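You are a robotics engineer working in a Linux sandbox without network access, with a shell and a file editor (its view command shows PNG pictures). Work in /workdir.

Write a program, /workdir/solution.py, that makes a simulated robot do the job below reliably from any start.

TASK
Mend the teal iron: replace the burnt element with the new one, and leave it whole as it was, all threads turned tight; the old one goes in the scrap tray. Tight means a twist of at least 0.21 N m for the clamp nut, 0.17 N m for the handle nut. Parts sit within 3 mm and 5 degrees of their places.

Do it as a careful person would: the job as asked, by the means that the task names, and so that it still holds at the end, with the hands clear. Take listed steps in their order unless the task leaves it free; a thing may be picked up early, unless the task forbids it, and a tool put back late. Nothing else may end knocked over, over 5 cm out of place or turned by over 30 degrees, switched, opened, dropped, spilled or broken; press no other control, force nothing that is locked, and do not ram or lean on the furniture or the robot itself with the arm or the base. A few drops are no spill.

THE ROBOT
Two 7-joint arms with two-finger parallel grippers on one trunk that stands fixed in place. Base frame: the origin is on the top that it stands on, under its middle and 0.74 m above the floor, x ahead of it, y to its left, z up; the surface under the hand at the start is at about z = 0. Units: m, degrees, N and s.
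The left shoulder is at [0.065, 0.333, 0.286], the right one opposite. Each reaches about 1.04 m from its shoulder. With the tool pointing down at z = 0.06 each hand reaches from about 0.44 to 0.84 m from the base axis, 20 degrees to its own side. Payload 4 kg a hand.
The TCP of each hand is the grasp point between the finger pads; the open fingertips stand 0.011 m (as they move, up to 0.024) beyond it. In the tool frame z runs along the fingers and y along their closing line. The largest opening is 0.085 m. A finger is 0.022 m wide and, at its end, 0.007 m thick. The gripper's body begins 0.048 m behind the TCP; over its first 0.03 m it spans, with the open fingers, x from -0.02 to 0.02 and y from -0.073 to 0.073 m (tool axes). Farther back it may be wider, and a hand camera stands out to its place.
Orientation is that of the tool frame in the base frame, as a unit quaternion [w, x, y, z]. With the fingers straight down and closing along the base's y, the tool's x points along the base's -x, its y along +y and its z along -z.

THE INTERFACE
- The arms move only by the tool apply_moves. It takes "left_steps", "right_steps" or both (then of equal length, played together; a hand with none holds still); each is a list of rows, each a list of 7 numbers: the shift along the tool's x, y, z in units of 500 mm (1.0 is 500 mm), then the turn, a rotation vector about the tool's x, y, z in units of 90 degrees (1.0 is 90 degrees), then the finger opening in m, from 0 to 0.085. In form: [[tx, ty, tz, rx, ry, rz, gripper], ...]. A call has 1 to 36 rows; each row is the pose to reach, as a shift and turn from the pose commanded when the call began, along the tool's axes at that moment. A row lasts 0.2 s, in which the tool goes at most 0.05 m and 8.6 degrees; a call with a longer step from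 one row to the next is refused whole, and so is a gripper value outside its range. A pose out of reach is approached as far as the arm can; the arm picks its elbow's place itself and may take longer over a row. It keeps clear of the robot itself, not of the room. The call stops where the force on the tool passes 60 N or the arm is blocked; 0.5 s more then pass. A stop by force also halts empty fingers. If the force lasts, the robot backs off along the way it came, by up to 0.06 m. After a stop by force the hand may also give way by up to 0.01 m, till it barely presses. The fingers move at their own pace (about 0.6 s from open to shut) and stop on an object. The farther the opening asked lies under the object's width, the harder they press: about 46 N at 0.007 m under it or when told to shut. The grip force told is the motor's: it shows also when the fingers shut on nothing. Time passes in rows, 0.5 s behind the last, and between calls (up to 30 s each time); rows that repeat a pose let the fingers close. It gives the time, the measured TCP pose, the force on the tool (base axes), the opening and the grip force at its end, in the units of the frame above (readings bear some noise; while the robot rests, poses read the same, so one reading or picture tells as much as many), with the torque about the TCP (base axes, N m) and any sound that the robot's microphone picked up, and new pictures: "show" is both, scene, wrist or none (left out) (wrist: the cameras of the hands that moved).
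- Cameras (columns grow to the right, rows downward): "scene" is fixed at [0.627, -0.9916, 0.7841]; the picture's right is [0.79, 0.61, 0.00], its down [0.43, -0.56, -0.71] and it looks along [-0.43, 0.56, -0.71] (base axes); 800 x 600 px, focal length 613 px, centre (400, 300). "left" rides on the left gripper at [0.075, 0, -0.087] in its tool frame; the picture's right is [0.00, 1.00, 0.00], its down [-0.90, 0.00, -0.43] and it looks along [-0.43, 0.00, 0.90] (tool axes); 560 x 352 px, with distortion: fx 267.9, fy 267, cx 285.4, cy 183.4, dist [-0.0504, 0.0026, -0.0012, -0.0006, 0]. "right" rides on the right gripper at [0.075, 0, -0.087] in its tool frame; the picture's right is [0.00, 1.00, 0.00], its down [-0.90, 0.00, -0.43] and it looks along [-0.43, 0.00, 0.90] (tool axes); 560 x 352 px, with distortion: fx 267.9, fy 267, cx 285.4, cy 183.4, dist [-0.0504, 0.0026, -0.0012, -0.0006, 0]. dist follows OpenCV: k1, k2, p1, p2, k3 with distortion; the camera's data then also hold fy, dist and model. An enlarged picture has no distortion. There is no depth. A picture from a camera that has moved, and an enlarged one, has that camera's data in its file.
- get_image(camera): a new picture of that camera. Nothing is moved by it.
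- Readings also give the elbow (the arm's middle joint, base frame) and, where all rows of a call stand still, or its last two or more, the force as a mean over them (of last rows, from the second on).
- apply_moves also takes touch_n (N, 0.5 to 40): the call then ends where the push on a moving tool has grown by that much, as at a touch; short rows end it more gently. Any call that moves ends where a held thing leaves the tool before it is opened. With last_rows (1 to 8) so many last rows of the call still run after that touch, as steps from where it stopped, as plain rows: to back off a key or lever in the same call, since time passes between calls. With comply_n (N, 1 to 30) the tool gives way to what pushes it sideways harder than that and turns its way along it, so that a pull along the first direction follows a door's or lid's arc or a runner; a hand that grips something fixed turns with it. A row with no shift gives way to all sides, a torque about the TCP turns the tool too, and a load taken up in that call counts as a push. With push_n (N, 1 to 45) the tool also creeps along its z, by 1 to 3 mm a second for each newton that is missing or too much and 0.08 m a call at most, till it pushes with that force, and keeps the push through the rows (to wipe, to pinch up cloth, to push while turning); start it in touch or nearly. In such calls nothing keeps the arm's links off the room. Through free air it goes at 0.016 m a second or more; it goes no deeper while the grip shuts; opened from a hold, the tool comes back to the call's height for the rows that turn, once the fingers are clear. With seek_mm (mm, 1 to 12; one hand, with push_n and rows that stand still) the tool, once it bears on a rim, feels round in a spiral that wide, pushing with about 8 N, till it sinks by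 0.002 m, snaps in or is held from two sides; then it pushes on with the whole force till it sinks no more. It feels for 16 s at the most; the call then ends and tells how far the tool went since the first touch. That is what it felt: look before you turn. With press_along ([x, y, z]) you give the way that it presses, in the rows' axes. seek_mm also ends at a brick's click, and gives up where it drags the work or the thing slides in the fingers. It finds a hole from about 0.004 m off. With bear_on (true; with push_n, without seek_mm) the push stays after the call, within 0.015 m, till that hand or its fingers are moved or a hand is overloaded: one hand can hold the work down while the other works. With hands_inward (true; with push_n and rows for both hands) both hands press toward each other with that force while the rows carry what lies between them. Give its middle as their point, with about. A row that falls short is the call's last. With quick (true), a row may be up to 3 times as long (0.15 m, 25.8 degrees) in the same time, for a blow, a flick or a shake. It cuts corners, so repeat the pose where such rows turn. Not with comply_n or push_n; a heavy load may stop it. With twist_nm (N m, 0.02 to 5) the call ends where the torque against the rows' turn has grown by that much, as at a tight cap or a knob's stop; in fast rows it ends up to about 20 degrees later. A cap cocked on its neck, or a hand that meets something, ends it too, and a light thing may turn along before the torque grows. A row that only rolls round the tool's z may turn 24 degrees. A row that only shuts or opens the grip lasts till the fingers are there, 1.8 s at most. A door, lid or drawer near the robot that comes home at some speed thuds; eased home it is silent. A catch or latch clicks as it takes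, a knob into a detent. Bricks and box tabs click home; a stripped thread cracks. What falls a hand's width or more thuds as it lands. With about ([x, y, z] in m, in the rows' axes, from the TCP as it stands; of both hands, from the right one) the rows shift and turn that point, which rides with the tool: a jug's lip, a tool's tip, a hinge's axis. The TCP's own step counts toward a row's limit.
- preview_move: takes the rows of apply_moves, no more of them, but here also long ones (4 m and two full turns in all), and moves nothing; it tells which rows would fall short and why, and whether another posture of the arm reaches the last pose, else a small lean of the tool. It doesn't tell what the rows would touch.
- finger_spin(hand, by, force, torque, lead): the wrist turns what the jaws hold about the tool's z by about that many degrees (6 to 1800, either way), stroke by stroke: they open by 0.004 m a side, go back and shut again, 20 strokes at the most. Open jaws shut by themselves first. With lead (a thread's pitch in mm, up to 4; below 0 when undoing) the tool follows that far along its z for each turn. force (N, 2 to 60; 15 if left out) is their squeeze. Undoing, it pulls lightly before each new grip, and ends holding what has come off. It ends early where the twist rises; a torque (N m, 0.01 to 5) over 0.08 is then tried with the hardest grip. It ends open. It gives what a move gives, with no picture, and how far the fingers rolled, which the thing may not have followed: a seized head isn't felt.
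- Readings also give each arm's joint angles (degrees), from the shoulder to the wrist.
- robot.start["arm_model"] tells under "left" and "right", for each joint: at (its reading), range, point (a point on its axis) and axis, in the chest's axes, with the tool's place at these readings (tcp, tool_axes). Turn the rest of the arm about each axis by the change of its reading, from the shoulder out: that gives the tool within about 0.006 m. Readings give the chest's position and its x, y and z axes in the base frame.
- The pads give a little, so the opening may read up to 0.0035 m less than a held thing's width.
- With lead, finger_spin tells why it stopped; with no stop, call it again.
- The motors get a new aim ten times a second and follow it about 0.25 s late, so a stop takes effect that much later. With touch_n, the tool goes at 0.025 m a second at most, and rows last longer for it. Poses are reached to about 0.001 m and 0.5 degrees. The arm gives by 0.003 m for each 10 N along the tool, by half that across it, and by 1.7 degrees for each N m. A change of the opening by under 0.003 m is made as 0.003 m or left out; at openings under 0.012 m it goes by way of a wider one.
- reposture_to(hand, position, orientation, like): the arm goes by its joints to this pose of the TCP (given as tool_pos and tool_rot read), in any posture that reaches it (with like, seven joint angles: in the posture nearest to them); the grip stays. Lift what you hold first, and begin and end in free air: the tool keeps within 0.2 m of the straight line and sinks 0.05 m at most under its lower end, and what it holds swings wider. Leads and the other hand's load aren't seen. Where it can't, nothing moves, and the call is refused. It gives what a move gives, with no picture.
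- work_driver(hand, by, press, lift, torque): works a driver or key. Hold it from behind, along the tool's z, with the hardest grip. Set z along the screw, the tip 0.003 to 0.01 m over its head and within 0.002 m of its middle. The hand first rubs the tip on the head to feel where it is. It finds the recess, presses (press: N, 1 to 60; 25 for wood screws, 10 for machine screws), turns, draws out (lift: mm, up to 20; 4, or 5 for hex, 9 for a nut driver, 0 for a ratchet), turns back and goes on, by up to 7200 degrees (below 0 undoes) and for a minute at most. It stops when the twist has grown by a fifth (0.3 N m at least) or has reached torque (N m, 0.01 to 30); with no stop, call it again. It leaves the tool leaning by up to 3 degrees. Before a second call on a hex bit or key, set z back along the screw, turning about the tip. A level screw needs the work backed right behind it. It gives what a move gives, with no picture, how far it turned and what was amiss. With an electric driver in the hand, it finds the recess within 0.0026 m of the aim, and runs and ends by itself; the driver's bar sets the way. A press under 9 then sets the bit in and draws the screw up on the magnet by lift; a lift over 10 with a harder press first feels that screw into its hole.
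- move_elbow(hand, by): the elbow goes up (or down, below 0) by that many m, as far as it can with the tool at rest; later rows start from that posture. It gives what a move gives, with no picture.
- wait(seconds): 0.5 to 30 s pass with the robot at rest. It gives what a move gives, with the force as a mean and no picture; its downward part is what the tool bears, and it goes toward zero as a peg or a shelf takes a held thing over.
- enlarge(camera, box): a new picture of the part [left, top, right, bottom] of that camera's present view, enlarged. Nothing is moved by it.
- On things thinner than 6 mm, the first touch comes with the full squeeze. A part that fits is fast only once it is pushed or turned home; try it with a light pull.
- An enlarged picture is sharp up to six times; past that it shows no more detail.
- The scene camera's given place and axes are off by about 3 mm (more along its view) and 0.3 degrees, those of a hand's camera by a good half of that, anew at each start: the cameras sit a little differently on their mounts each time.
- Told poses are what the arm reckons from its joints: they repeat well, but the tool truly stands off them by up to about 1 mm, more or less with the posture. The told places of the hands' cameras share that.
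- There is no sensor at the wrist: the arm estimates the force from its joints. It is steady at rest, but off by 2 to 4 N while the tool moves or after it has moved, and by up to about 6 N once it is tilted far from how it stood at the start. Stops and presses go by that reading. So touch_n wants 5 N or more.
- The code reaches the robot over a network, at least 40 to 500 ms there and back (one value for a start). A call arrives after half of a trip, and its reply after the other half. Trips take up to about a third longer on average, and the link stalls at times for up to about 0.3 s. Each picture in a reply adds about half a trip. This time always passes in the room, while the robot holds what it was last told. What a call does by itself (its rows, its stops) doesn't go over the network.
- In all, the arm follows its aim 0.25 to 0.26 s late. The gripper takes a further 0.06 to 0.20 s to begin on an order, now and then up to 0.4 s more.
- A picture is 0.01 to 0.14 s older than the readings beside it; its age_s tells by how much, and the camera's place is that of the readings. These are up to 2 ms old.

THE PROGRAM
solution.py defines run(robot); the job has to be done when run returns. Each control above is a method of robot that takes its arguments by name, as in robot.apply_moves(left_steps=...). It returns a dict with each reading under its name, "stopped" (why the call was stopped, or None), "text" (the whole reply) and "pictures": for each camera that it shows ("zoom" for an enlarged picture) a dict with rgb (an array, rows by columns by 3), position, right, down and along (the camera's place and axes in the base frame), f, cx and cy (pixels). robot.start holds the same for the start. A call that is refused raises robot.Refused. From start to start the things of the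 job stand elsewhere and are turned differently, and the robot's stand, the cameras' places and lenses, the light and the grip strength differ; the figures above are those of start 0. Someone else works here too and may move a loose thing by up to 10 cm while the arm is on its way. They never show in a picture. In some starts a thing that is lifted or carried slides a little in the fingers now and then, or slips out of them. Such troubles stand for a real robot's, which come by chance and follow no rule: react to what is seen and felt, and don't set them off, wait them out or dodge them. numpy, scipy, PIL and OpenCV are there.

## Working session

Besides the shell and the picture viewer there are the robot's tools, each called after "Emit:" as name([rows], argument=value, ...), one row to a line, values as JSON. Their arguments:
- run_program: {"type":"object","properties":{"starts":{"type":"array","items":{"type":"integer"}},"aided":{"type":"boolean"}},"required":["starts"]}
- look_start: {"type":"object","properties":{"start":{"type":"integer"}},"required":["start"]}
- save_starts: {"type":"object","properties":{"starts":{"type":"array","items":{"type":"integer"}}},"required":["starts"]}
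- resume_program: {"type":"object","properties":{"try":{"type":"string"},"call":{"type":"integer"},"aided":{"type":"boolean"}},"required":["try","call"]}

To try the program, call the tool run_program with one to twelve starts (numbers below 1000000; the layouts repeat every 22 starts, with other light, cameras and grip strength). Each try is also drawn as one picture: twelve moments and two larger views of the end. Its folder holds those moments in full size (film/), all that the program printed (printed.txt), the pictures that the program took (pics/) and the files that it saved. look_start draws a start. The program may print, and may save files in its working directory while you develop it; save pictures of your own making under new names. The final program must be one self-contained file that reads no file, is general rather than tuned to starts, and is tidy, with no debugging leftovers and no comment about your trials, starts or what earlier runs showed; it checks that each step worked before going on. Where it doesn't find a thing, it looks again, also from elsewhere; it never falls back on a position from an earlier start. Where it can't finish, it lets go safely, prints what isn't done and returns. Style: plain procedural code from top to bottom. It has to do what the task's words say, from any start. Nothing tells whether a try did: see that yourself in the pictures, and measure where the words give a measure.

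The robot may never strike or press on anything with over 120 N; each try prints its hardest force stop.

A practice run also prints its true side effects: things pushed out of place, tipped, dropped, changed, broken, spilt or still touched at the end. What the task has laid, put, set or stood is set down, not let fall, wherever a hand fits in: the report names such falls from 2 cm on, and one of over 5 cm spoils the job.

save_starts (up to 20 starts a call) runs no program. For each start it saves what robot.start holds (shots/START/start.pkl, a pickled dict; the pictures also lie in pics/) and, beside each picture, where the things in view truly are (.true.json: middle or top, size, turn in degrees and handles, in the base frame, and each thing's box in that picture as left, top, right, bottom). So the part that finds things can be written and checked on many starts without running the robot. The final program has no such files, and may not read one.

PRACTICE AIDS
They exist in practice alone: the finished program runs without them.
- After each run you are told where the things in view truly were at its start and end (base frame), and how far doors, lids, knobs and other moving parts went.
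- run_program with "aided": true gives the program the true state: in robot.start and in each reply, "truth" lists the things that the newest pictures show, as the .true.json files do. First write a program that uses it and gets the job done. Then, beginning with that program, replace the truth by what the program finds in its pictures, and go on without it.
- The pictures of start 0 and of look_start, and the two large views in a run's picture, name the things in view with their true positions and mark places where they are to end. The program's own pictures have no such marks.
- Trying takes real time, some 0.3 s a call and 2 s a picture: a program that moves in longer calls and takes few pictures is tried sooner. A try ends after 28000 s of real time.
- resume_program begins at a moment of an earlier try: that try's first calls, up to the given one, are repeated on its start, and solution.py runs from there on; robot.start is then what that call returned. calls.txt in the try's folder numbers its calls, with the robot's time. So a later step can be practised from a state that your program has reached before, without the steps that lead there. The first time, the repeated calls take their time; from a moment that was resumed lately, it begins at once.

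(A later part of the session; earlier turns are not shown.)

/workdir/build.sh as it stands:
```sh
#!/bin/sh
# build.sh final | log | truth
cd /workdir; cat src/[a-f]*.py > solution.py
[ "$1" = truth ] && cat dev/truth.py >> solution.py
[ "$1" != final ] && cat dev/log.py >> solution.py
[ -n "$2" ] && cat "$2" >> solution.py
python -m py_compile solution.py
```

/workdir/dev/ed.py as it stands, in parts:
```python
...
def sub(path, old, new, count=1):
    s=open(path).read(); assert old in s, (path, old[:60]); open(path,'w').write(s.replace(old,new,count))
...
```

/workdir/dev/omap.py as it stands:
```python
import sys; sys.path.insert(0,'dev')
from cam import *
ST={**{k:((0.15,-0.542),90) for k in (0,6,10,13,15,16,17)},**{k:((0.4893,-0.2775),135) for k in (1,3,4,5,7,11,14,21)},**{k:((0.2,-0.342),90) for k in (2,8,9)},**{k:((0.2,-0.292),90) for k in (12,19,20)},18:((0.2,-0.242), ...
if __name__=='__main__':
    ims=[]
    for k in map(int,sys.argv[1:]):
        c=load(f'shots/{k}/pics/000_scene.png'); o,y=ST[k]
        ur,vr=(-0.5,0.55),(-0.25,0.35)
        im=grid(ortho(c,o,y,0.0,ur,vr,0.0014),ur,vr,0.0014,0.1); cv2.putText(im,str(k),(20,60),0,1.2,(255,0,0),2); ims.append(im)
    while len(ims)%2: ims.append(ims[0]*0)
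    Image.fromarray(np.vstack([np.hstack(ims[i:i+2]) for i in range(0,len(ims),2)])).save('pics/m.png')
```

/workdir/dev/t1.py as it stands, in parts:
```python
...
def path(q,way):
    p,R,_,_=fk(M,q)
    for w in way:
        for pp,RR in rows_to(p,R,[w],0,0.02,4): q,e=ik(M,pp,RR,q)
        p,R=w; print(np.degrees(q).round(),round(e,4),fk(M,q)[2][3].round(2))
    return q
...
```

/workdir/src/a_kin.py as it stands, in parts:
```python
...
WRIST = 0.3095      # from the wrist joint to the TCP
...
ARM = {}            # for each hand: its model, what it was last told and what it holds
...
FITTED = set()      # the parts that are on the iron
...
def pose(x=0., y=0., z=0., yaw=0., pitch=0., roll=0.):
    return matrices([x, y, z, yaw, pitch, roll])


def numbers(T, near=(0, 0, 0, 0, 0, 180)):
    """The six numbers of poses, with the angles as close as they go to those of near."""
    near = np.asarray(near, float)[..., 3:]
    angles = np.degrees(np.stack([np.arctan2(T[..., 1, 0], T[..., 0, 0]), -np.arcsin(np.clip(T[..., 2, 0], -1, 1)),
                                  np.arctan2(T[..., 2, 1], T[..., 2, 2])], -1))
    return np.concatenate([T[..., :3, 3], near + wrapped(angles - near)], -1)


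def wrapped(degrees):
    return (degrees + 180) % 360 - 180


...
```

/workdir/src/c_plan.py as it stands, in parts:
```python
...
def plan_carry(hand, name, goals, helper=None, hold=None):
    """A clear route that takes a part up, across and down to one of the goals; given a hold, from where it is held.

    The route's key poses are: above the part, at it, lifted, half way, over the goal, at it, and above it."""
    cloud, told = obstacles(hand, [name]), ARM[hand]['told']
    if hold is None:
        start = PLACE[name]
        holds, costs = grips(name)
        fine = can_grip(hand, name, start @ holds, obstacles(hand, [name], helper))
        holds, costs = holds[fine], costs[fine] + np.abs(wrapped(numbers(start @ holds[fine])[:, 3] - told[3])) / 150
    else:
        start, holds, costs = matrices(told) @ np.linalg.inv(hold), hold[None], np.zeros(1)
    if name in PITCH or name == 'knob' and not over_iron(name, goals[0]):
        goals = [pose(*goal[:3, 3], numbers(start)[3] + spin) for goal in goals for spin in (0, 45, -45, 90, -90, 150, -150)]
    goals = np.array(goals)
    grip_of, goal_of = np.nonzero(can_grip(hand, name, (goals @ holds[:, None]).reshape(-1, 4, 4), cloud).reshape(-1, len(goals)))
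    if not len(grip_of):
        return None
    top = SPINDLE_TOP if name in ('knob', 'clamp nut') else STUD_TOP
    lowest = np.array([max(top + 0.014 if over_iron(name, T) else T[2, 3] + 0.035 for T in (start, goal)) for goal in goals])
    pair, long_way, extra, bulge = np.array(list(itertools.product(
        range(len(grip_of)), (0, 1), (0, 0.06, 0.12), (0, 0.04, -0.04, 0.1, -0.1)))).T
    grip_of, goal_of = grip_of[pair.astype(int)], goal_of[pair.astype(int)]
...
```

```bash
cd /workdir && ls runs | tr '\n' ' '; grep -l "pop" runs/*/printed.txt runs/*/log.txt 2>/dev/null; for f in runs/028_start0 runs/028_start4 runs/028_start12 runs/032_start3; do echo $f; grep -B2 -A1 "pop\|snap" $f/log.txt | cut -c1-220; done; grep -h -B8 "pop" runs/0[01]*/printed.txt | cut -c1-200 | tail -30
```

```text
003_start4 004_start3 005_start3 006_start3 007_start3 008_start3 009_start1 009_start18 009_start20 009_start4 009_start5 009_start7 010_start4 010_start5 010_start7 011_start4 011_start5 011_start7 012_start4 013_start4 014_start4 015_start4 016_start4 017_start4 018_start4 019_start4 020_start4 021_start4 022_start4 023_start4 024_start4 025_start4 026_start2 027_start2 028_start0 028_start12 028_start4 029_start4 030_start4 031_start4 032_start12 032_start3 runs/011_start4/log.txt
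runs/011_start5/log.txt
runs/011_start7/log.txt
runs/028_start0/log.txt
runs/028_start12/log.txt
runs/028_start4/log.txt
runs/032_start12/log.txt
runs/032_start3/log.txt
runs/028_start0
300 [720] r apply2  p[0.1487, -0.5435, 0.0921] a[-121.0, 6.0, 180.0] F[1.3, 0.4, -21.1] T-0.03 w0.036 q[-74, 17, 0, 139, -9, 28, -39]  ["right joints allow a turn about the tool's z of: [230.0, -330.0]"]
301 [721] l apply1  p[0.1707, -0.4983, 0.0874] a[-131.0, -56.0, 181.0] F[-3.3, 3.9, 9.5] T0.32 w0.0 q[66, 75, -3, 41, -62, 54, 99]  ["left joints allow a turn about the tool's z of: [80.0, -270.0]"]
302 [722] r apply2  p[0.1486, -0.5432, 0.1012] a[-121.0, 6.0, 180.0] F[-0.7, 2.5, -0.7] T-0.1 w0.036 q[-73, 16, 0, 138, -8, 31, -40]  ["right joints allow a turn about the tool's z of: [230.0, -330.0]", 'heard: pop']
## [722] lift knob
--
## [1728] slide_on knob right
748 [1731] r apply10 {'touch_n': 6} p[0.15, -0.5405, 0.0886] a[-121.0, 0.0, 180.0] F[0.4, 1.5, 0.6] T-0.01 w0.036 q[-64, 16, 4, 143, -4, 22, -49] stopped in row 10 (right hand): the force on the tool changed by as much a
749 [1738] r apply5 {'push_n': 45, 'seek_mm': 2} p[0.1496, -0.5395, 0.0848] a[-121.0, 0.0, 180.0] F[1.1, 3.2, 2.0] T0.19 w0.036 q[-63, 16, 6, 143, -4, 20, -49] stopped in row 5 (right hand): it sank and bears again, or i
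750 [1740] r apply1  p[0.1498, -0.5403, 0.0844] a[-121.0, 0.0, 180.0] F[1.0, 1.6, 0.6] T0.01 w0.0476 q[-63, 17, 5, 143, -4, 20, -48]  ["right joints allow a turn about the tool's z of: [230.0, -340.0]"]
runs/028_start4
316 [707] r apply2  p[0.4886, -0.2792, 0.0874] a[-45.0, 0.0, 180.0] F[0.6, 0.4, -15.9] T0.24 w0.0359 q[7, 33, 1, 107, 0, 40, -51]  ["right joints allow a turn about the tool's z of: [170.0, -290.0]"]
317 [708] l apply1  p[0.4549, -0.2449, 0.0867] a[135.0, 45.0, 180.0] F[-1.0, 2.3, 6.5] T-0.17 w0.0244 q[56, 48, -6, 99, 131, 18, 40]  ["left joints allow a turn about the tool's z of: [190.0, -320.0]"]
318 [710] r apply2  p[0.488, -0.2787, 0.0948] a[-45.0, 0.0, 180.0] F[-0.1, 1.0, -0.8] T0.24 w0.0359 q[7, 32, 1, 106, 0, 41, -51]  ["right joints allow a turn about the tool's z of: [170.0, -290.0]", 'heard: pop']
## [710] lift knob
runs/028_start12
419 [1026] l apply2  p[0.1987, -0.2895, 0.0871] a[89.0, -0.0, 180.0] F[3.1, -14.1, -19.3] T-0.14 w0.036 q[78, 56, 2, 57, -2, 67, -165]  ["left joints allow a turn about the tool's z of: [220.0, -20.0]"]
## [1026] lift knob
420 [1028] l apply4 {'touch_n': 10} p[0.1986, -0.2897, 0.091] a[89.0, -1.0, 180.0] F[-0.3, -0.1, -0.7] T-0.04 w0.0357 q[78, 56, 3, 56, -2, 68, -165] stopped in row 2 (left hand): the force on the tool changed by as much 
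421 [1032] l apply5 {'touch_n': 10} p[0.1994, -0.2893, 0.1684] a[89.0, 1.0, 180.0] F[0.1, 0.0, 1.1] T-0.23 w0.0357 q[78, 51, 3, 53, -3, 76, -165]  ["left joints allow a turn about the tool's z of: [210.0, -20.0]"]
runs/032_start3
179 [460] r apply5 {'touch_n': 6} p[0.4921, -0.28, 0.0889] a[-46.0, 14.0, 180.0] F[1.8, 0.2, -0.5] T0.26 w0.048 q[0, 39, 1, 97, -13, 55, -37]  
180 [462] r apply1  p[0.4925, -0.2801, 0.0897] a[-46.0, 14.0, 180.0] F[1.1, 0.3, 1.2] T0.28 w0.036 q[0, 39, 1, 97, -13, 55, -37]  
181 [466] r apply18 {'touch_n': 36} p[0.4925, -0.2798, 0.1242] a[-46.0, 14.0, 180.0] F[1.8, -1.7, -1.0] T0.09 w0.036 q[0, 36, 2, 95, -12, 60, -38]  ['heard: pop']
## [466] lift knob
```

```bash
cd /workdir && cat dev/ed.py && python - <<'E'
import sys; sys.path.insert(0,'dev')
from ed import *
sub(C,"""        holds, costs = holds[fine], costs[fine] + np.abs(wrapped(numbers(start @ holds[fine])[:, 3] - told[3])) / 150
""","""        holds, costs = holds[fine], costs[fine] + np.abs(wrapped(numbers(start @ holds[fine])[:, 3] - told[3])) / 150
        if name == 'knob' and name in FITTED:
            # A stretched arm has little strength left to pull with, so its wrist should lean toward the shoulder.
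            wrists = (start @ holds @ pose(z=-WRIST))[:, :2, 3]
            costs += 45 * np.maximum(np.linalg.norm(wrists - ARM[hand]['shoulder'][:2], axis=1) - 0.52, 0)
""")
E
sed -i "s/re.search(r'l-?\[23\]\\\\d|s\[68\]0',o)/re.search(r'knob|l-?[23]\\\\d|s[68]0',o)/" dev/offline.py; ./build.sh truth && (OMP_NUM_THREADS=1 timeout 560 python dev/offline.py 2 8 12 > /tmp/o1.txt 2>&1 & OMP_NUM_THREADS=1 timeout 560 python dev/offline.py 18 19 9 > /tmp/o2.txt 2>&1; wait); cat /tmp/o1.txt /tmp/o2.txt
```

```text
A,B,C,D,E,F=['/workdir/src/'+n for n in ('a_kin.py','b_model.py','c_plan.py','d_move.py','e_see.py','f_job.py')]
def sub(path, old, new, count=1):
    s=open(path).read(); assert old in s, (path, old[:60]); open(path,'w').write(s.replace(old,new,count))
def cut(path, start, end, new=''):
    s=open(path).read(); a=s.index(start); b=s.index(end,a) if end else len(s); open(path,'w').write(s[:a]+new+s[b:])
2 68s spots 51s <hold r (-0.05,0.00,-180) l-45 o0.024> knob:l l24 t0 z0.15(0.18,0.06,0) burnt e:r l-24 t-61 z0.15(-0.23,-0.02,-61) new ele:r l20 t-70 z0.15 knob:l* l-0 t0 z0.15
8 80s spots 56s rear nu:l l24 t0 z0.15(-0.10,-0.13,0) <hold r (-0.05,0.00,-180) l-45 o0.024> knob:l l24 t0 z0.15(0.33,-0.07,0) [clamp l* l-0 s80] burnt e:r l-24 t-90 z0.15(-0.22,0.00,-90) new ele:r l42 t38 z0.15 knob:l l-0 t0 z0.15
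12 42s spots 29s <hold r (-0.05,-0.00,-180) l-45 o0.024> knob:l l24 t0 z0.15(0.17,0.06,0) [clamp l l-0 s80] burnt e:r l-30 t73 z0.15b(-0.21,0.02,73) new ele:r l42 t-120 z0.15 [clamp l l-0 s80] knob:l l-0 t0 z0.09b
18 72s spots 54s rear nu:l l-24 t0 z0.15b(-0.01,0.12,0) <hold r (-0.05,0.00,0) l55 o0.024> knob:l l24 t-90 z0.09b(0.19,0.06,-90) burnt e:r l44 t104 z0.15b(-0.25,-0.03,104) new ele:r l42 t-93 z0.15 knob:l l-14 t90 z0.09b rear nu:l* l-24 t0 z0.15b
19 53s spots 30s rear nu:l l-24 t45 z0.15(-0.16,-0.02,45) front n:l* l-24 t0 z0.15(-0.17,-0.07,0) <hold r (-0.05,-0.00,-180) l-45 o0.024> knob:l l24 t0 z0.09(-0.11,-0.12,0) [clamp l* l-0 s80] burnt e:r l-30 t85 z0.15b(-0.26,0.04,85) new ele:r l-30 t-90 z0.15 [clamp l l-0 s80] knob:l l14 t0 z0.09
9 75s spots 63s <hold r (-0.05,0.00,-180) l-45 o0.024> knob:l l24 t-45 z0.15b(0.15,0.13,-45) burnt e:r l-24 t85 z0.15b(-0.21,-0.02,85) new ele:r l42 t9 z0.15 knob:l* l-14 t45 z0.09
```

Emit:
run_program(starts=[23,24,25,28,30,31,32,34,35,40,41,43], aided=true)

```text
start 23: the program ran to its end; ended at 1823 s after 879 calls; force stops 0; side effects: none; picture: runs/033_start23/film.png
truly, at the start (base frame, m): new element middle [0.34, -0.053, 0.012], turned 162.0 degrees; iron hood middle [0.487, -0.274, 0.039], turned 135.0 degrees; iron handle middle [0.489, -0.277, 0.091], turned 135.0 degrees; heat knob middle [0.489, -0.277, 0.069], turned 135.0 degrees; handle nut middle [0.53, -0.317, 0.127], turned 135.0 degrees; handle nut middle [0.449, -0.237, 0.127], turned 135.0 degrees; scrap tray top [0.658, -0.466, 0.004], turned 159.0 degrees; leaflet middle [0.337, -0.553, 0.133], turned 121.0 degrees; soleplate middle [0.481, -0.269, 0.07], turned 135.0 degrees; scrap tray middle [0.658, -0.466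, 0.011], turned 159.0 degrees; blue reel middle [0.262, 0.092, 0.021], turned -45.0 degrees; grip pillar middle [0.707, -0.608, 0.023], turned -45.0 degrees; reel pin middle [0.205, -0.057, 0.044], turned -45.0 degrees; yellow reel middle [0.209, 0.039, 0.021], turned -45.0 degrees
truly, at the end (base frame, m): new element middle [0.486, -0.275, 0.028], turned 134.0 degrees; iron hood middle [0.486, -0.272, 0.039], turned 135.0 degrees; iron handle middle [0.489, -0.275, 0.091], turned 134.0 degrees; heat knob middle [0.488, -0.276, 0.069], turned 134.0 degrees; handle nut middle [0.528, -0.317, 0.127], turned 95.0 degrees; handle nut middle [0.449, -0.235, 0.127], turned 111.0 degrees; burnt element middle [0.658, -0.466, 0.016], turned -111.0 degrees; scrap tray top [0.658, -0.466, 0.004], turned 159.0 degrees
The iron is mended.

start 24: the program ran to its end; ended at 1795 s after 762 calls; force stops 0; side effects: none; picture: runs/033_start24/film.png
truly, at the start (base frame, m): new element middle [0.178, -0.091, 0.012], turned 160.0 degrees; iron hood middle [0.2, -0.338, 0.039], turned 90.0 degrees; iron handle middle [0.2, -0.342, 0.091], turned 90.0 degrees; heat knob middle [0.2, -0.342, 0.069], turned 90.0 degrees; handle nut middle [0.2, -0.399, 0.127], turned 90.0 degrees; handle nut middle [0.2, -0.285, 0.127], turned 90.0 degrees; scrap tray top [0.223, -0.569, 0.004], turned 119.0 degrees; blue reel middle [0.3, 0.08, 0.021], turned -90.0 degrees; red reel middle [0.3, 0.155, 0.021], turned -90.0 degrees; yellow reel middle [0.225, 0.08, 0.021], turned -90.0 degrees; scrap tray middle [0.223, -0.569, 0.011], turned 119.0 degrees; soleplate middle [0.2, -0.33, 0.07], turned 90.0 degrees
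truly, at the end (base frame, m): new element middle [0.2, -0.337, 0.027], turned 89.0 degrees; iron hood middle [0.201, -0.336, 0.039], turned 89.0 degrees; iron handle middle [0.199, -0.34, 0.091], turned 89.0 degrees; clamp nut middle [0.2, -0.34, 0.036], turned 118.0 degrees; heat knob middle [0.2, -0.34, 0.069], turned 89.0 degrees; handle nut middle [0.351, -0.392, 0.007], turned 94.0 degrees; handle nut middle [0.2, -0.283, 0.133], turned -50.0 degrees; burnt element middle [0.223, -0.57, 0.016], turned 29.0 degrees; scrap tray top [0.223, -0.569, 0.004], turned 119.0 degrees; soleplate middle [0.2, -0.329, 0.07], turned 89.0 degrees; reel pin middle [0.155, 0.015, 0.044], turned -90.0 degrees; scrap tray middle [0.223, -0.569, 0.011], turned 119.0 degrees; leaflet middle [-0.153, -0.372, 0.133], turned 81.0 degrees; reel pin middle [0.155, 0.065, 0.044], turned -90.0 degrees; yellow reel middle [0.225, 0.08, 0.021], turned -90.0 degrees; blue reel middle [0.3, 0.08, 0.021], turned -90.0 degrees
the handle has slipped out of the fingers
the knob does not come up
the hood has slipped out of the fingers
the fingers did not close on the knob
Stopped, as no free way for the left arm. Not done: fit the front nut; fit the rear nut.

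start 25: the program ran to its end; ended at 1881 s after 910 calls; force stops 0; side effects: none; picture: runs/033_start25/film.png
truly, at the start (base frame, m): new element middle [0.363, -0.026, 0.012], turned -77.0 degrees; iron hood middle [0.487, -0.274, 0.039], turned 135.0 degrees; iron handle middle [0.489, -0.277, 0.091], turned 135.0 degrees; heat knob middle [0.489, -0.277, 0.069], turned 135.0 degrees; handle nut middle [0.53, -0.317, 0.127], turned 135.0 degrees; handle nut middle [0.449, -0.237, 0.127], turned 135.0 degrees; scrap tray top [0.682, -0.426, 0.004], turned 145.0 degrees; leaflet middle [0.383, -0.53, 0.133], turned 144.0 degrees; soleplate middle [0.481, -0.269, 0.07], turned 135.0 degrees; scrap tray middle [0.682, -0.426, 0.011], turned 145.0 degrees; grip pillar middle [0.707, -0.608, 0.023], turned -45.0 degrees; wooden grip middle [0.672, -0.693, 0.012], turned 135.0 degrees; brass nut middle [0.757, -0.558, 0.007], turned -45.0 degrees; reel pin middle [0.205, -0.056, 0.044], turned -45.0 degrees; grip pillar middle [0.757, -0.657, 0.023], turned -45.0 degrees; blue reel middle [0.262, 0.092, 0.021], turned -45.0 degrees
truly, at the end (base frame, m): new element middle [0.487, -0.273, 0.028], turned 136.0 degrees; iron hood middle [0.487, -0.272, 0.039], turned 136.0 degrees; iron handle middle [0.489, -0.274, 0.091], turned 135.0 degrees; heat knob middle [0.489, -0.276, 0.069], turned 135.0 degrees; handle nut middle [0.53, -0.316, 0.127], turned 108.0 degrees; handle nut middle [0.449, -0.235, 0.127], turned 118.0 degrees; burnt element middle [0.682, -0.425, 0.016], turned 56.0 degrees; scrap tray top [0.682, -0.426, 0.004], turned 145.0 degrees
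The iron is mended.

start 28: the program ran to its end; ended at 1758 s after 636 calls; force stops 0; side effects: none; picture: runs/033_start28/film.png
truly, at the start (base frame, m): new element middle [0.213, -0.284, 0.012], turned -112.0 degrees; iron hood middle [0.15, -0.538, 0.039], turned 90.0 degrees; iron handle middle [0.15, -0.542, 0.091], turned 90.0 degrees; heat knob middle [0.15, -0.542, 0.069], turned 90.0 degrees; handle nut middle [0.15, -0.599, 0.127], turned 90.0 degrees; handle nut middle [0.15, -0.485, 0.127], turned 90.0 degrees; scrap tray top [0.079, -0.77, 0.004], turned 102.0 degrees; blue reel middle [0.25, -0.12, 0.021], turned -90.0 degrees; red reel middle [0.25, -0.045, 0.021], turned -90.0 degrees; yellow bobbin middle [0.26, 0.025, 0.006], turned -90.0 degrees; yellow reel middle [0.175, -0.12, 0.021], turned -90.0 degrees; green reel middle [0.175, -0.045, 0.021], turned -90.0 degrees; scrap tray middle [0.079, -0.77, 0.011], turned 102.0 degrees; soleplate middle [0.15, -0.531, 0.07], turned 90.0 degrees; leaflet middle [-0.187, -0.542, 0.133], turned 88.0 degrees; reel pin middle [0.105, -0.085, 0.044], turned -90.0 degrees
truly, at the end (base frame, m): new element middle [0.151, -0.539, 0.027], turned 89.0 degrees; pressure plate middle [0.151, -0.531, 0.024], turned 89.0 degrees; iron hood middle [0.151, -0.538, 0.039], turned 89.0 degrees; iron handle middle [0.231, -0.795, 0.015], turned 81.0 degrees; clamp nut middle [0.15, -0.542, 0.036], turned -155.0 degrees; heat knob middle [0.15, -0.542, 0.069], turned 89.0 degrees; handle nut middle [-0.051, -0.692, 0.007], turned 90.0 degrees; handle nut middle [0.281, -0.411, 0.007], turned 84.0 degrees; burnt element middle [0.078, -0.77, 0.016], turned 12.0 degrees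; scrap tray top [0.077, -0.77, 0.004], turned 102.0 degrees; cockerel latch middle [0.24, -0.94, 0.037], turned 90.0 degrees; brass nut middle [0.14, -0.93, 0.007], turned -90.0 degrees; scrap tray middle [0.077, -0.77, 0.011], turned 102.0 degrees; grip pillar middle [0.07, -0.93, 0.023], turned -90.0 degrees; brass nut middle [0.14, -1.0, 0.007], turned -90.0 degrees; grip pillar middle [0.07, -1.0, 0.023], turned -90.0 degrees
the handle has slipped out of the fingers
r = f(*a, **k)
  File "solution.py", line 1089, in bring
    locate(name)
    ~~~~~~^^^^^^
  File "solution.py", line 1282, in locate
    accept(name, T, t)
    ~~~~~~^^^^^^^^^^^^
  File "solution.py", line 1263, in accept
    if t.get('tilt', 0) > 12: log('>> TUMBLED', name, t); raise SystemError('tumbled ' + name + str(t))
                                                          ^^^^^^^^^^^^^^^^^^^^^^^^^^^^^^^^^^^^^^^^^^^^^
SystemError: tumbled handle{'name': 'iron handle', 'centre': [0.231, -0.795, 0.015], 'size': [0.148, 0.029, 0.058], 'yaw': 81.0, 'tilt': 90, 'foot_top_z': [0.0, 0.029]}

start 30: the program ran to its end; ended at 1942 s after 823 calls; force stops 0; side effects: none; picture: runs/033_start30/film.png
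truly, at the start (base frame, m): new element middle [0.317, -0.077, 0.012], turned 52.0 degrees; iron hood middle [0.2, -0.338, 0.039], turned 90.0 degrees; iron handle middle [0.2, -0.342, 0.091], turned 90.0 degrees; heat knob middle [0.2, -0.342, 0.069], turned 90.0 degrees; handle nut middle [0.2, -0.399, 0.127], turned 90.0 degrees; handle nut middle [0.2, -0.285, 0.127], turned 90.0 degrees; scrap tray top [0.153, -0.571, 0.004], turned 88.0 degrees; cockerel latch middle [0.29, -0.74, 0.037], turned 90.0 degrees; blue reel middle [0.3, 0.08, 0.021], turned -90.0 degrees; scrap tray middle [0.153, -0.571, 0.011], turned 88.0 degrees; red reel middle [0.3, 0.155, 0.021], turned -90.0 degrees
truly, at the end (base frame, m): new element middle [0.199, -0.338, 0.027], turned 89.0 degrees; iron hood middle [0.199, -0.337, 0.039], turned 89.0 degrees; iron handle middle [0.2, -0.341, 0.091], turned 89.0 degrees; clamp nut middle [0.2, -0.341, 0.036], turned 158.0 degrees; heat knob middle [0.2, -0.341, 0.069], turned 88.0 degrees; handle nut middle [0.33, -0.442, 0.007], turned 94.0 degrees; handle nut middle [0.201, -0.284, 0.133], turned -49.0 degrees; burnt element middle [0.153, -0.571, 0.016], turned -2.0 degrees; scrap tray top [0.153, -0.571, 0.004], turned 88.0 degrees; soleplate middle [0.2, -0.33, 0.07], turned 89.0 degrees; reel pin middle [0.155, 0.015, 0.044], turned -90.0 degrees; leaflet middle [-0.132, -0.346, 0.133], turned 91.0 degrees; scrap tray middle [0.153, -0.571, 0.011], turned 88.0 degrees; reel pin middle [0.155, 0.065, 0.044], turned -90.0 degrees; yellow reel middle [0.225, 0.08, 0.021], turned -90.0 degrees; blue reel middle [0.3, 0.08, 0.021], turned -90.0 degrees
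the burnt element clings to the plate
the new element does not go home
the fingers did not close on the plate
the hood has slipped out of the fingers
Stopped, as no free way for the left arm. Not done: fit the front nut; fit the rear nut.

start 31: the program ran to its end; ended at 1715 s after 755 calls; force stops 0; side effects: none; picture: runs/033_start31/film.png
truly, at the start (base frame, m): new element middle [0.311, -0.116, 0.012], turned 81.0 degrees; iron hood middle [0.2, -0.338, 0.039], turned 90.0 degrees; iron handle middle [0.2, -0.342, 0.091], turned 90.0 degrees; heat knob middle [0.2, -0.342, 0.069], turned 90.0 degrees; handle nut middle [0.2, -0.399, 0.127], turned 90.0 degrees; handle nut middle [0.2, -0.285, 0.127], turned 90.0 degrees; scrap tray top [0.215, -0.552, 0.004], turned 85.0 degrees; blue reel middle [0.3, 0.08, 0.021], turned -90.0 degrees; scrap tray middle [0.215, -0.552, 0.011], turned 85.0 degrees; cockerel latch middle [0.29, -0.74, 0.037], turned 90.0 degrees; red reel middle [0.3, 0.155, 0.021], turned -90.0 degrees; soleplate middle [0.2, -0.33, 0.07], turned 90.0 degrees
truly, at the end (base frame, m): new element middle [0.2, -0.338, 0.027], turned 90.0 degrees; iron hood middle [0.199, -0.338, 0.039], turned 90.0 degrees; iron handle middle [0.199, -0.342, 0.091], turned 89.0 degrees; heat knob middle [0.2, -0.342, 0.069], turned 90.0 degrees; handle nut middle [0.05, -0.552, 0.007], turned 134.0 degrees; handle nut middle [0.2, -0.285, 0.133], turned -47.0 degrees; burnt element middle [0.216, -0.551, 0.016], turned 175.0 degrees; scrap tray top [0.215, -0.552, 0.004], turned 85.0 degrees; soleplate middle [0.2, -0.33, 0.07], turned 89.0 degrees; scrap tray middle [0.215, -0.552, 0.011], turned 85.0 degrees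; reel pin middle [0.155, 0.015, 0.044], turned -90.0 degrees; leaflet middle [-0.136, -0.322, 0.133], turned 82.0 degrees; reel pin middle [0.155, 0.065, 0.044], turned -90.0 degrees; yellow reel middle [0.225, 0.08, 0.021], turned -90.0 degrees; blue reel middle [0.3, 0.08, 0.021], turned -90.0 degrees; reel pin middle [0.155, 0.115, 0.044], turned -90.0 degrees
the new element does not go home
Stopped, as no free way for the left arm. Not done: fit the front nut; fit the rear nut.

start 32: the program ran to its end; ended at 2151 s after 856 calls; force stops 0; side effects: none; picture: runs/033_start32/film.png
truly, at the start (base frame, m): new element middle [0.198, -0.267, 0.012], turned 83.0 degrees; iron hood middle [0.15, -0.538, 0.039], turned 90.0 degrees; iron handle middle [0.15, -0.542, 0.091], turned 90.0 degrees; heat knob middle [0.15, -0.542, 0.069], turned 90.0 degrees; handle nut middle [0.15, -0.599, 0.127], turned 90.0 degrees; handle nut middle [0.15, -0.485, 0.127], turned 90.0 degrees; scrap tray top [0.142, -0.782, 0.004], turned 82.0 degrees; scrap tray middle [0.142, -0.782, 0.011], turned 82.0 degrees; soleplate middle [0.15, -0.531, 0.07], turned 90.0 degrees; grip pillar middle [0.07, -0.93, 0.023], turned -90.0 degrees; leaflet middle [-0.168, -0.426, 0.133], turned 78.0 degrees; brass nut middle [0.14, -0.93, 0.007], turned -90.0 degrees; red reel middle [0.25, -0.045, 0.021], turned -90.0 degrees; cockerel latch middle [0.24, -0.94, 0.037], turned 90.0 degrees; yellow bobbin middle [0.26, 0.025, 0.006], turned -90.0 degrees; blue reel middle [0.25, -0.12, 0.021], turned -90.0 degrees
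truly, at the end (base frame, m): iron hood middle [0.15, -0.539, 0.039], turned 88.0 degrees; iron handle middle [0.15, -0.543, 0.091], turned 89.0 degrees; heat knob middle [0.15, -0.542, 0.069], turned 89.0 degrees; handle nut middle [0.149, -0.599, 0.127], turned 74.0 degrees; handle nut middle [0.151, -0.485, 0.127], turned 62.0 degrees; burnt element middle [0.143, -0.782, 0.016], turned 172.0 degrees; scrap tray top [0.142, -0.782, 0.004], turned 82.0 degrees
the new element has slid in the fingers
the fingers did not close on the new element
The iron is mended.

start 34: the program ran to its end; ended at 1098 s after 402 calls; force stops 0; side effects: none; picture: runs/033_start34/film.png
truly, at the start (base frame, m): new element middle [0.206, -0.036, 0.012], turned -151.0 degrees; iron hood middle [0.2, -0.288, 0.039], turned 90.0 degrees; iron handle middle [0.2, -0.292, 0.091], turned 90.0 degrees; heat knob middle [0.2, -0.292, 0.069], turned 90.0 degrees; handle nut middle [0.2, -0.349, 0.127], turned 90.0 degrees; handle nut middle [0.2, -0.235, 0.127], turned 90.0 degrees; scrap tray top [0.178, -0.506, 0.004], turned 73.0 degrees; blue reel middle [0.3, 0.13, 0.021], turned -90.0 degrees; cockerel latch middle [0.29, -0.69, 0.037], turned 90.0 degrees; scrap tray middle [0.178, -0.506, 0.011], turned 73.0 degrees; soleplate middle [0.2, -0.281, 0.07], turned 90.0 degrees
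truly, at the end (base frame, m): new element middle [0.2, -0.287, 0.028], turned 91.0 degrees; pressure plate middle [0.2, -0.28, 0.025], turned 91.0 degrees; iron hood middle [0.051, -0.129, 0.023], turned 60.0 degrees; iron handle middle [0.31, -0.141, 0.029], turned 90.0 degrees; clamp nut middle [0.2, -0.29, 0.044], turned 54.0 degrees; heat knob middle [0.32, -0.402, 0.007], turned 90.0 degrees; handle nut middle [-0.05, -0.122, 0.007], turned 42.0 degrees; handle nut middle [0.18, -0.122, 0.007], turned 101.0 degrees; burnt element middle [0.178, -0.506, 0.016], turned 163.0 degrees; scrap tray top [0.178, -0.506, 0.004], turned 73.0 degrees; soleplate middle [0.2, -0.279, 0.07], turned 91.0 degrees; scrap tray middle [0.178, -0.506, 0.011], turned 73.0 degrees; leaflet middle [-0.153, -0.363, 0.133], turned 96.0 degrees; reel pin middle [0.155, 0.065, 0.044], turned -90.0 degrees; brass nut middle [0.19, -0.68, 0.007], turned -90.0 degrees; grip pillar middle [0.12, -0.68, 0.023], turned -90.0 degrees
Stopped, as no free way for the left arm. Not done: fit the clamp nut; fit the hood; fit the knob; fit the handle; fit the front nut; fit the rear nut.

start 35: the program ran to its end; ended at 1260 s after 479 calls; force stops 0; side effects: none; picture: runs/033_start35/film.png
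truly, at the start (base frame, m): new element middle [0.226, -0.286, 0.012], turned 46.0 degrees; iron hood middle [0.15, -0.538, 0.039], turned 90.0 degrees; iron handle middle [0.15, -0.542, 0.091], turned 90.0 degrees; heat knob middle [0.15, -0.542, 0.069], turned 90.0 degrees; handle nut middle [0.15, -0.599, 0.127], turned 90.0 degrees; handle nut middle [0.15, -0.485, 0.127], turned 90.0 degrees; scrap tray top [0.118, -0.762, 0.004], turned 68.0 degrees; scrap tray middle [0.118, -0.762, 0.011], turned 68.0 degrees; soleplate middle [0.15, -0.53, 0.07], turned 90.0 degrees; leaflet middle [-0.156, -0.515, 0.133], turned 99.0 degrees; red reel middle [0.25, -0.045, 0.021], turned -90.0 degrees; grip pillar middle [0.07, -0.93, 0.023], turned -90.0 degrees; yellow bobbin middle [0.26, 0.025, 0.006], turned -90.0 degrees; blue reel middle [0.25, -0.12, 0.021], turned -90.0 degrees; brass nut middle [0.14, -0.93, 0.007], turned -90.0 degrees; cockerel latch middle [0.24, -0.94, 0.037], turned 90.0 degrees
truly, at the end (base frame, m): new element middle [0.144, -0.54, 0.112], turned 92.0 degrees; pressure plate middle [0.01, -0.551, 0.006], turned 90.0 degrees; iron hood middle [-0.037, -0.842, 0.023], turned 0.0 degrees; iron handle middle [0.281, -0.542, 0.029], turned 90.0 degrees; clamp nut middle [0.01, -0.662, 0.007], turned -137.0 degrees; heat knob middle [0.24, -0.701, 0.007], turned 90.0 degrees; handle nut middle [0.29, -0.421, 0.007], turned 95.0 degrees; handle nut middle [0.27, -0.651, 0.007], turned 93.0 degrees; burnt element middle [0.117, -0.762, 0.016], turned 158.0 degrees; scrap tray top [0.118, -0.762, 0.004], turned 68.0 degrees; soleplate middle [0.147, -0.529, 0.073], turned 91.0 degrees; leaflet middle [-0.156, -0.515, 0.133], turned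 99.0 degrees; scrap tray middle [0.118, -0.762, 0.011], turned 68.0 degrees; reel pin middle [0.105, -0.185, 0.044], turned -90.0 degrees
the hood found no rest where it should
the new element does not go home
Stopped, as no way to bring the plate to the iron. Not done: fit the plate; fit the clamp nut; fit the hood; fit the knob; fit the handle; fit the front nut; fit the rear nut.

start 40: the program ran to its end; ended at 1071 s after 387 calls; force stops 0; side effects: none; picture: runs/033_start40/film.png
truly, at the start (base frame, m): new element middle [0.185, 0.045, 0.012], turned -177.0 degrees; iron hood middle [0.2, -0.238, 0.039], turned 90.0 degrees; iron handle middle [0.2, -0.242, 0.091], turned 90.0 degrees; heat knob middle [0.2, -0.242, 0.069], turned 90.0 degrees; handle nut middle [0.2, -0.299, 0.127], turned 90.0 degrees; handle nut middle [0.2, -0.185, 0.127], turned 90.0 degrees; scrap tray top [0.225, -0.49, 0.004], turned 104.0 degrees; cockerel latch middle [0.29, -0.64, 0.037], turned 90.0 degrees; scrap tray middle [0.225, -0.49, 0.011], turned 104.0 degrees
truly, at the end (base frame, m): new element middle [0.198, -0.237, 0.028], turned 89.0 degrees; pressure plate middle [0.199, -0.228, 0.025], turned 89.0 degrees; iron hood middle [0.052, -0.129, 0.023], turned 60.0 degrees; iron handle middle [0.31, -0.102, 0.029], turned 90.0 degrees; clamp nut middle [0.199, -0.24, 0.044], turned 101.0 degrees; heat knob middle [0.32, -0.352, 0.007], turned 89.0 degrees; handle nut middle [0.09, 0.088, 0.007], turned 45.0 degrees; handle nut middle [0.24, -0.051, 0.007], turned 98.0 degrees; burnt element middle [0.224, -0.49, 0.016], turned -166.0 degrees; scrap tray top [0.225, -0.49, 0.004], turned 104.0 degrees; soleplate middle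 [0.199, -0.228, 0.07], turned 89.0 degrees; scrap tray middle [0.225, -0.49, 0.011], turned 104.0 degrees; leaflet middle [-0.151, -0.314, 0.133], turned 88.0 degrees; reel pin middle [0.155, 0.115, 0.044], turned -90.0 degrees; brass nut middle [0.19, -0.63, 0.007], turned -90.0 degrees; grip pillar middle [0.12, -0.63, 0.023], turned -90.0 degrees
Stopped, as no free way for the left arm. Not done: fit the clamp nut; fit the hood; fit the knob; fit the handle; fit the front nut; fit the rear nut.

start 41: the program ran to its end; ended at 36 s after 18 calls; force stops 0; side effects: none; picture: runs/033_start41/film.png
truly, at the start (base frame, m): new element middle [0.213, -0.02, 0.012], turned -180.0 degrees; iron hood middle [0.2, -0.288, 0.039], turned 90.0 degrees; iron handle middle [0.2, -0.292, 0.091], turned 90.0 degrees; heat knob middle [0.2, -0.292, 0.069], turned 90.0 degrees; handle nut middle [0.2, -0.349, 0.127], turned 90.0 degrees; handle nut middle [0.2, -0.235, 0.127], turned 90.0 degrees; cockerel latch middle [0.29, -0.69, 0.037], turned 90.0 degrees; scrap tray middle [0.162, -0.549, 0.011], turned 85.0 degrees; soleplate middle [0.2, -0.28, 0.07], turned 90.0 degrees; blue reel middle [0.3, 0.13, 0.021], turned -90.0 degrees; brass nut middle [0.19, -0.68, 0.007], turned -90.0 degrees; hinge pin middle [0.291, -0.77, 0.012], turned 90.0 degrees
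truly, at the end (base frame, m): new element middle [0.213, -0.02, 0.012], turned -180.0 degrees; iron hood middle [0.2, -0.288, 0.039], turned 90.0 degrees; iron handle middle [0.2, -0.292, 0.091], turned 90.0 degrees; heat knob middle [0.2, -0.292, 0.069], turned 90.0 degrees; handle nut middle [0.2, -0.349, 0.127], turned 90.0 degrees; handle nut middle [0.2, -0.235, 0.127], turned 90.0 degrees; scrap tray top [0.162, -0.549, 0.004], turned 85.0 degrees
Stopped, as the right arm was stopped: stopped (right hand): the arm was blocked (upper arm on something outside); the commanded pose is now the measured one. Not done: take the rear nut off; take the front nut off; take the handle off; take the knob off; take the hood off; take the clamp nut off; take the plate off; scrap the burnt element; fit the new element; fit the plate; fit the clamp nut; fit the hood; fit the knob; fit the handle; fit the front nut; fit the rear nut.

start 43: the program ran to its end; ended at 1987 s after 864 calls; force stops 0; side effects: none; picture: runs/033_start43/film.png
truly, at the start (base frame, m): new element middle [0.468, -0.088, 0.012], turned -43.0 degrees; iron hood middle [0.486, -0.275, 0.039], turned 135.0 degrees; iron handle middle [0.489, -0.278, 0.091], turned 135.0 degrees; heat knob middle [0.489, -0.278, 0.069], turned 135.0 degrees; handle nut middle [0.529, -0.318, 0.127], turned 135.0 degrees; handle nut middle [0.449, -0.238, 0.127], turned 135.0 degrees; scrap tray top [0.629, -0.468, 0.004], turned 154.0 degrees; leaflet middle [0.308, -0.506, 0.133], turned 135.0 degrees; reel pin middle [0.205, -0.057, 0.044], turned -45.0 degrees; soleplate middle [0.481, -0.27, 0.07], turned 135.0 degrees; blue reel middle [0.261, 0.091, 0.021], turned -45.0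 degrees; scrap tray middle [0.629, -0.468, 0.011], turned 154.0 degrees; yellow reel middle [0.208, 0.038, 0.021], turned -45.0 degrees; reel pin middle [0.169, -0.022, 0.044], turned -45.0 degrees
truly, at the end (base frame, m): new element middle [0.489, -0.277, 0.028], turned 133.0 degrees; iron hood middle [0.486, -0.275, 0.039], turned 134.0 degrees; iron handle middle [0.491, -0.278, 0.091], turned 134.0 degrees; heat knob middle [0.489, -0.278, 0.069], turned 134.0 degrees; handle nut middle [0.529, -0.319, 0.127], turned 100.0 degrees; handle nut middle [0.45, -0.237, 0.127], turned 116.0 degrees; burnt element middle [0.63, -0.468, 0.016], turned 64.0 degrees; scrap tray top [0.629, -0.468, 0.004], turned 154.0 degrees
The iron is mended.
```

```bash
cd /workdir; for s in 23 24 25 28 30 31 32 34 35 40 41 43; do echo "== $s"; grep -h ">> \|REFUSED" runs/033_start$s/log.txt | grep -v "held .* slide \[[ -]*[01]\.[0-9 ]* [ -]*[01]\.[0-9 ]* [ -]*[01]\.[0-9 ]*\] tilt [0-2] \|>> stick" | cut -c1-170; done; cat runs/033_start41/log.txt | cut -c1-250
```

```text
== 23
>> PRINT The iron is mended.
== 24
REFUSED reposture_to it found no way there; nothing moved
>> PRINT the handle has slipped out of the fingers
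>> PRINT the knob does not come up
>> held knob slide [-0.2  0.1  1.2] tilt 4 yaw 0 w 0.036
>> PRINT the hood has slipped out of the fingers
>> PRINT the fingers did not close on the knob
>> PRINT Stopped, as no free way for the left arm. Not done: fit the front nut; fit the rear nut.
== 25
>> held knob slide [ 2.1 -0.3 -0. ] tilt 1 yaw 0 w 0.036
>> PRINT The iron is mended.
== 28
>> held burnt element slide [ 1.  -0.7  3.8] tilt 3 yaw 0 w 0.0359
>> NO VIEW sole
>> held new element slide [ 0.5 -0.8  3.2] tilt 2 yaw 0 w 0.0359
>> held hood slide [0.5 0.5 3.8] tilt 1 yaw 0 w 0.0421
>> PRINT the handle has slipped out of the fingers
>> TUMBLED handle {'name': 'iron handle', 'centre': [0.231, -0.795, 0.015], 'size': [0.148, 0.029, 0.058], 'yaw': 81.0, 'tilt': 90, 'foot_top_z': [0.0, 0.029]}
    if t.get('tilt', 0) > 12: log('>> TUMBLED', name, t); raise SystemError('tumbled ' + name + str(t))
== 30
>> PRINT the burnt element clings to the plate
>> held plate slide [ 0.3 -2.1 -1. ] tilt 0 yaw 1 w 0.0581
>> PRINT the new element does not go home
>> PRINT the fingers did not close on the plate
>> PRINT the hood has slipped out of the fingers
>> PRINT Stopped, as no free way for the left arm. Not done: fit the front nut; fit the rear nut.
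== 31
>> PRINT the new element does not go home
>> PRINT Stopped, as no free way for the left arm. Not done: fit the front nut; fit the rear nut.
== 32
>> held new element slide [-6.3 -0.2  6. ] tilt 2 yaw 0 w 0.0149
>> PRINT the new element has slid in the fingers
>> PRINT the fingers did not close on the new element
>> held plate slide [ 0.3 -0.2  3.7] tilt 5 yaw 0 w 0.0581
>> PRINT The iron is mended.
== 34
>> PRINT Stopped, as no free way for the left arm. Not done: fit the clamp nut; fit the hood; fit the knob; fit the handle; fit the front nut; fit the rear nut.
== 35
>> held hood slide [-0.4  0.1  5.6] tilt 1 yaw 0 w 0.042
>> PRINT the hood found no rest where it should
>> PRINT the new element does not go home
>> PRINT Stopped, as no way to bring the plate to the iron. Not done: fit the plate; fit the clamp nut; fit the hood; fit the knob; fit the handle; fit the front nut; fit
== 40
>> held hood slide [-1.6 -0.1  5.6] tilt 1 yaw 0 w 0.042
>> PRINT Stopped, as no free way for the left arm. Not done: fit the clamp nut; fit the hood; fit the knob; fit the handle; fit the front nut; fit the rear nut.
== 41
>> PRINT Stopped, as the right arm was stopped: stopped (right hand): the arm was blocked (upper arm on something outside); the commanded pose is now the measured one. No
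== 43
>> PRINT The iron is mended.
1 [1] l apply1  p[0.4579, -0.0434, 0.3759] a[-180.0, 0.0, 180.0] F[0.0, 0.0, 0.0] T0.0 w0.02 q[46, 34, 7, 47, -4, 99, 139]  ['head pan, tilt: [-54.8, 58.9]']
3 [3] l apply1  p[0.4579, -0.0434, 0.3759] a[-180.0, 0.0, 180.0] F[0.1, 0.0, 0.0] T0.0 w0.06 q[46, 34, 7, 47, -4, 99, 139]  ['head pan, tilt: [-54.8, 58.9]']
5 [4] l apply1  p[0.458, -0.0434, 0.3759] a[-180.0, 0.0, 180.0] F[0.0, 0.0, 0.0] T0.01 w0.0853 q[46, 34, 7, 47, -4, 99, 139]  ['head pan, tilt: [-54.8, 58.9]']
7 [6] r apply1  p[0.4038, -0.48, 0.3387] a[-180.0, 0.0, 180.0] F[0.1, -0.2, 0.2] T0.06 w0.0205 q[13, 10, 44, 92, -7, 81, -148]  ['head pan, tilt: [-54.8, 58.9]']
9 [8] r apply1  p[0.4038, -0.48, 0.3387] a[-180.0, 0.0, 180.0] F[0.0, -0.2, 0.2] T0.07 w0.0605 q[13, 10, 44, 92, -7, 81, -148]  ['head pan, tilt: [-54.8, 58.9]']
11 [9] r apply1  p[0.4038, -0.48, 0.3387] a[-180.0, 0.0, 180.0] F[0.1, -0.2, 0.2] T0.05 w0.0853 q[13, 10, 44, 92, -7, 81, -148]  ['head pan, tilt: [-54.8, 58.9]']
13 [17] l repos0 {'like': [-10.0, 0.0, 0.0, 55.0, 0.0, 100.0, 0.0]} p[0.4425, 0.3962, 0.6064] a[10.0, -25.0, 180.0] F[0.3, 0.9, -0.4] T-0.18 w0.0853 q[-2, 0, 8, 55, 0, 100, 0]  ['head pan, tilt: [-54.8, 58.9]']
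14 [26] r repos0 {'like': [-80.0, 0.0, 0.0, 55.0, 0.0, 100.0, 0.0]} p[0.1287, -0.7123, 0.6059] a[-80.0, -25.0, 180.0] F[0.3, 0.7, 0.2] T0.0 w0.0853 q[-60, 0, 20, 56, 0, 100, 0]  ['head pan, tilt: [-54.8, 58.9]']
17 [31] r repos0 {'like': [-49.0, -32.0, 21.0, 58.0, 19.0, 92.0, 45.0]} p[-0.0473, -0.58, 0.7607] a[-23.0, -39.0, 131.0] F[0.0, 0.5, -0.1] T0.01 w0.0853 q[-71, -28, 28, 58, -4, 90, 60]  ['head pan, tilt: [-54.8, 58.9]']
18 [36] r repos0 {'like': [160.0, -42.0, -37.0, 114.0, -8.0, 65.0, 150.0]} p[0.0833, -0.4633, 0.7239] a[58.0, -10.0, 119.0] F[0.8, -0.1, -1.9] T0.05 w0.0853 q[-17, -46, 16, 65, 4, 98, 90] ght hand): the arm was blocked (upper arm on something outside
>> PRINT Stopped, as the right arm was stopped: stopped (right hand): the arm was blocked (upper arm on something outside); the commanded pose is now the measured one. Not done: take the rear nut off; take the front nut off; take the handle off; take
## [36] free_hands
```

```bash
cd /workdir && for s in 24 34 40; do echo "== $s"; tail -12 runs/033_start$s/log.txt | cut -c1-260; done
```

```text
== 24
   truth front nut [0.2, -0.283, 0.133] 90.0 0 off [0. 0. 0.]
754 [1781] l apply1  p[0.2003, -0.283, 0.2128] a[89.0, 0.0, 180.0] F[0.5, 0.0, 0.8] T0.02 w0.0376 q[77, 49, 1, 48, -1, 83, -166]  
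755 [1784] l apply4 {'touch_n': 6} p[0.2001, -0.2829, 0.1527] a[89.0, -0.0, 180.0] F[0.7, 0.6, 1.5] T0.08 w0.0376 q[78, 51, 1, 55, -1, 74, -165]  
756 [1785] l apply1  p[0.2002, -0.283, 0.1532] a[89.0, 0.0, 180.0] F[0.8, 0.4, 2.0] T0.07 w0.0248 q[78, 51, 1, 55, -1, 74, -165]  
757 [1788] l apply10 {'twist_nm': 0.3} p[0.2002, -0.2834, 0.1528] a[-51.0, -0.0, 180.0] F[1.3, 0.7, 3.4] T0.1 w0.0248 q[64, 55, -35, 54, 29, 77, -41]  
758 [1792] l apply9  p[0.2002, -0.2832, 0.1523] a[89.0, 0.0, 180.0] F[0.6, -0.9, 1.8] T0.02 w0.0244 q[100, 61, 66, 57, -53, 87, -139]  
759 [1793] l apply1  p[0.2002, -0.2832, 0.1523] a[89.0, 0.0, 180.0] F[0.6, -0.8, 1.7] T0.03 w0.0383 q[100, 61, 66, 57, -53, 87, -139]  
760 [1795] l apply4  p[0.2007, -0.2829, 0.2126] a[89.0, 0.0, 180.0] F[0.9, -0.6, 0.5] T0.17 w0.0383 q[98, 58, 66, 50, -51, 94, -142]  
   truth sole [0.2, -0.329, 0.07] 89.0 0 off [0. 0. 0.]
## [1795] come_to_nut front nut -1
>> PRINT Stopped, as no free way for the left arm. Not done: fit the front nut; fit the rear nut.
## [1795] free_hands
== 34
   truth clamp nut [0.201, -0.29, 0.044] 134.0 0 off [0. 0. 0.]
395 [1083] l apply1  p[0.201, -0.2902, 0.1701] a[-29.0, -0.0, 180.0] F[-0.6, 0.9, -1.6] T0.05 w0.0403 q[77, 51, 0, 51, 0, 77, -48]  
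396 [1088] l apply6 {'touch_n': 6} p[0.2012, -0.2898, 0.0652] a[-29.0, -0.0, 180.0] F[-2.0, -0.7, -1.1] T0.24 w0.0403 q[77, 57, 0, 59, 0, 64, -48]  
397 [1089] l apply1  p[0.2013, -0.2898, 0.0656] a[-29.0, -0.0, 180.0] F[-1.9, -0.9, -0.3] T0.21 w0.0272 q[77, 57, 0, 59, 0, 64, -48]  
398 [1091] l apply6 {'twist_nm': 0.3} p[0.2003, -0.2902, 0.0653] a[-109.0, -0.0, 180.0] F[-2.5, 0.5, 1.5] T0.22 w0.0272 q[69, 59, -20, 59, 18, 65, 22]  
399 [1094] l apply7  p[0.2009, -0.2902, 0.0654] a[-29.0, -0.0, 180.0] F[-0.9, 0.6, -0.4] T-0.13 w0.0275 q[92, 60, 36, 60, -33, 69, -30]  
400 [1095] l apply1  p[0.2009, -0.2902, 0.0653] a[-29.0, -0.0, 180.0] F[-0.9, 0.8, -0.5] T-0.16 w0.0397 q[92, 60, 36, 60, -33, 69, -30]  
401 [1097] l apply6  p[0.2011, -0.2901, 0.1704] a[-29.0, -0.0, 180.0] F[0.1, -0.7, -2.3] T-0.15 w0.0397 q[91, 54, 36, 52, -29, 81, -34]  
   truth sole [0.2, -0.279, 0.07] 91.0 0 off [ 0. -1.  0.]
## [1097] come_to_nut clamp nut -1
>> PRINT Stopped, as no free way for the left arm. Not done: fit the clamp nut; fit the hood; fit the knob; fit the handle; fit the front nut; fit the rear nut.
## [1097] free_hands
== 40
   truth clamp nut [0.199, -0.24, 0.044] -139.0 0 off [0. 0. 0.]
380 [1054] l apply1  p[0.1991, -0.2398, 0.1703] a[-31.0, 0.0, 180.0] F[1.7, 1.3, 0.7] T0.18 w0.0405 q[76, 44, 1, 67, -1, 69, -44]  
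381 [1059] l apply6 {'touch_n': 6} p[0.1991, -0.2397, 0.0651] a[-31.0, 0.0, 180.0] F[0.6, 1.1, -0.6] T0.24 w0.0405 q[76, 51, 1, 73, -1, 56, -45]  
382 [1060] l apply1  p[0.1992, -0.2396, 0.0653] a[-31.0, 0.0, 180.0] F[0.6, 1.5, 0.2] T0.21 w0.0272 q[76, 51, 1, 73, -1, 56, -45]  
383 [1063] l apply8 {'twist_nm': 0.3} p[0.1995, -0.2396, 0.0648] a[-151.0, 0.0, 180.0] F[2.4, 4.2, 4.3] T0.2 w0.0272 q[55, 60, -46, 72, 44, 66, 47]  
384 [1067] l apply9  p[0.199, -0.2396, 0.0649] a[-31.0, -0.0, 180.0] F[0.5, 1.1, 0.7] T0.21 w0.0272 q[94, 54, 36, 74, -33, 61, -23]  
385 [1068] l apply1  p[0.199, -0.2396, 0.0649] a[-31.0, -0.0, 180.0] F[0.3, 0.9, 0.6] T0.19 w0.04 q[94, 54, 36, 74, -33, 61, -23]  
386 [1070] l apply6  p[0.1993, -0.2394, 0.1702] a[-31.0, -0.0, 180.0] F[1.0, 1.2, -0.3] T-0.09 w0.04 q[95, 47, 39, 68, -29, 74, -26]  
   truth sole [0.199, -0.228, 0.07] 89.0 0 off [0. 0. 0.]
## [1070] come_to_nut clamp nut -1
>> PRINT Stopped, as no free way for the left arm. Not done: fit the clamp nut; fit the hood; fit the knob; fit the handle; fit the front nut; fit the rear nut.
## [1070] free_hands
```

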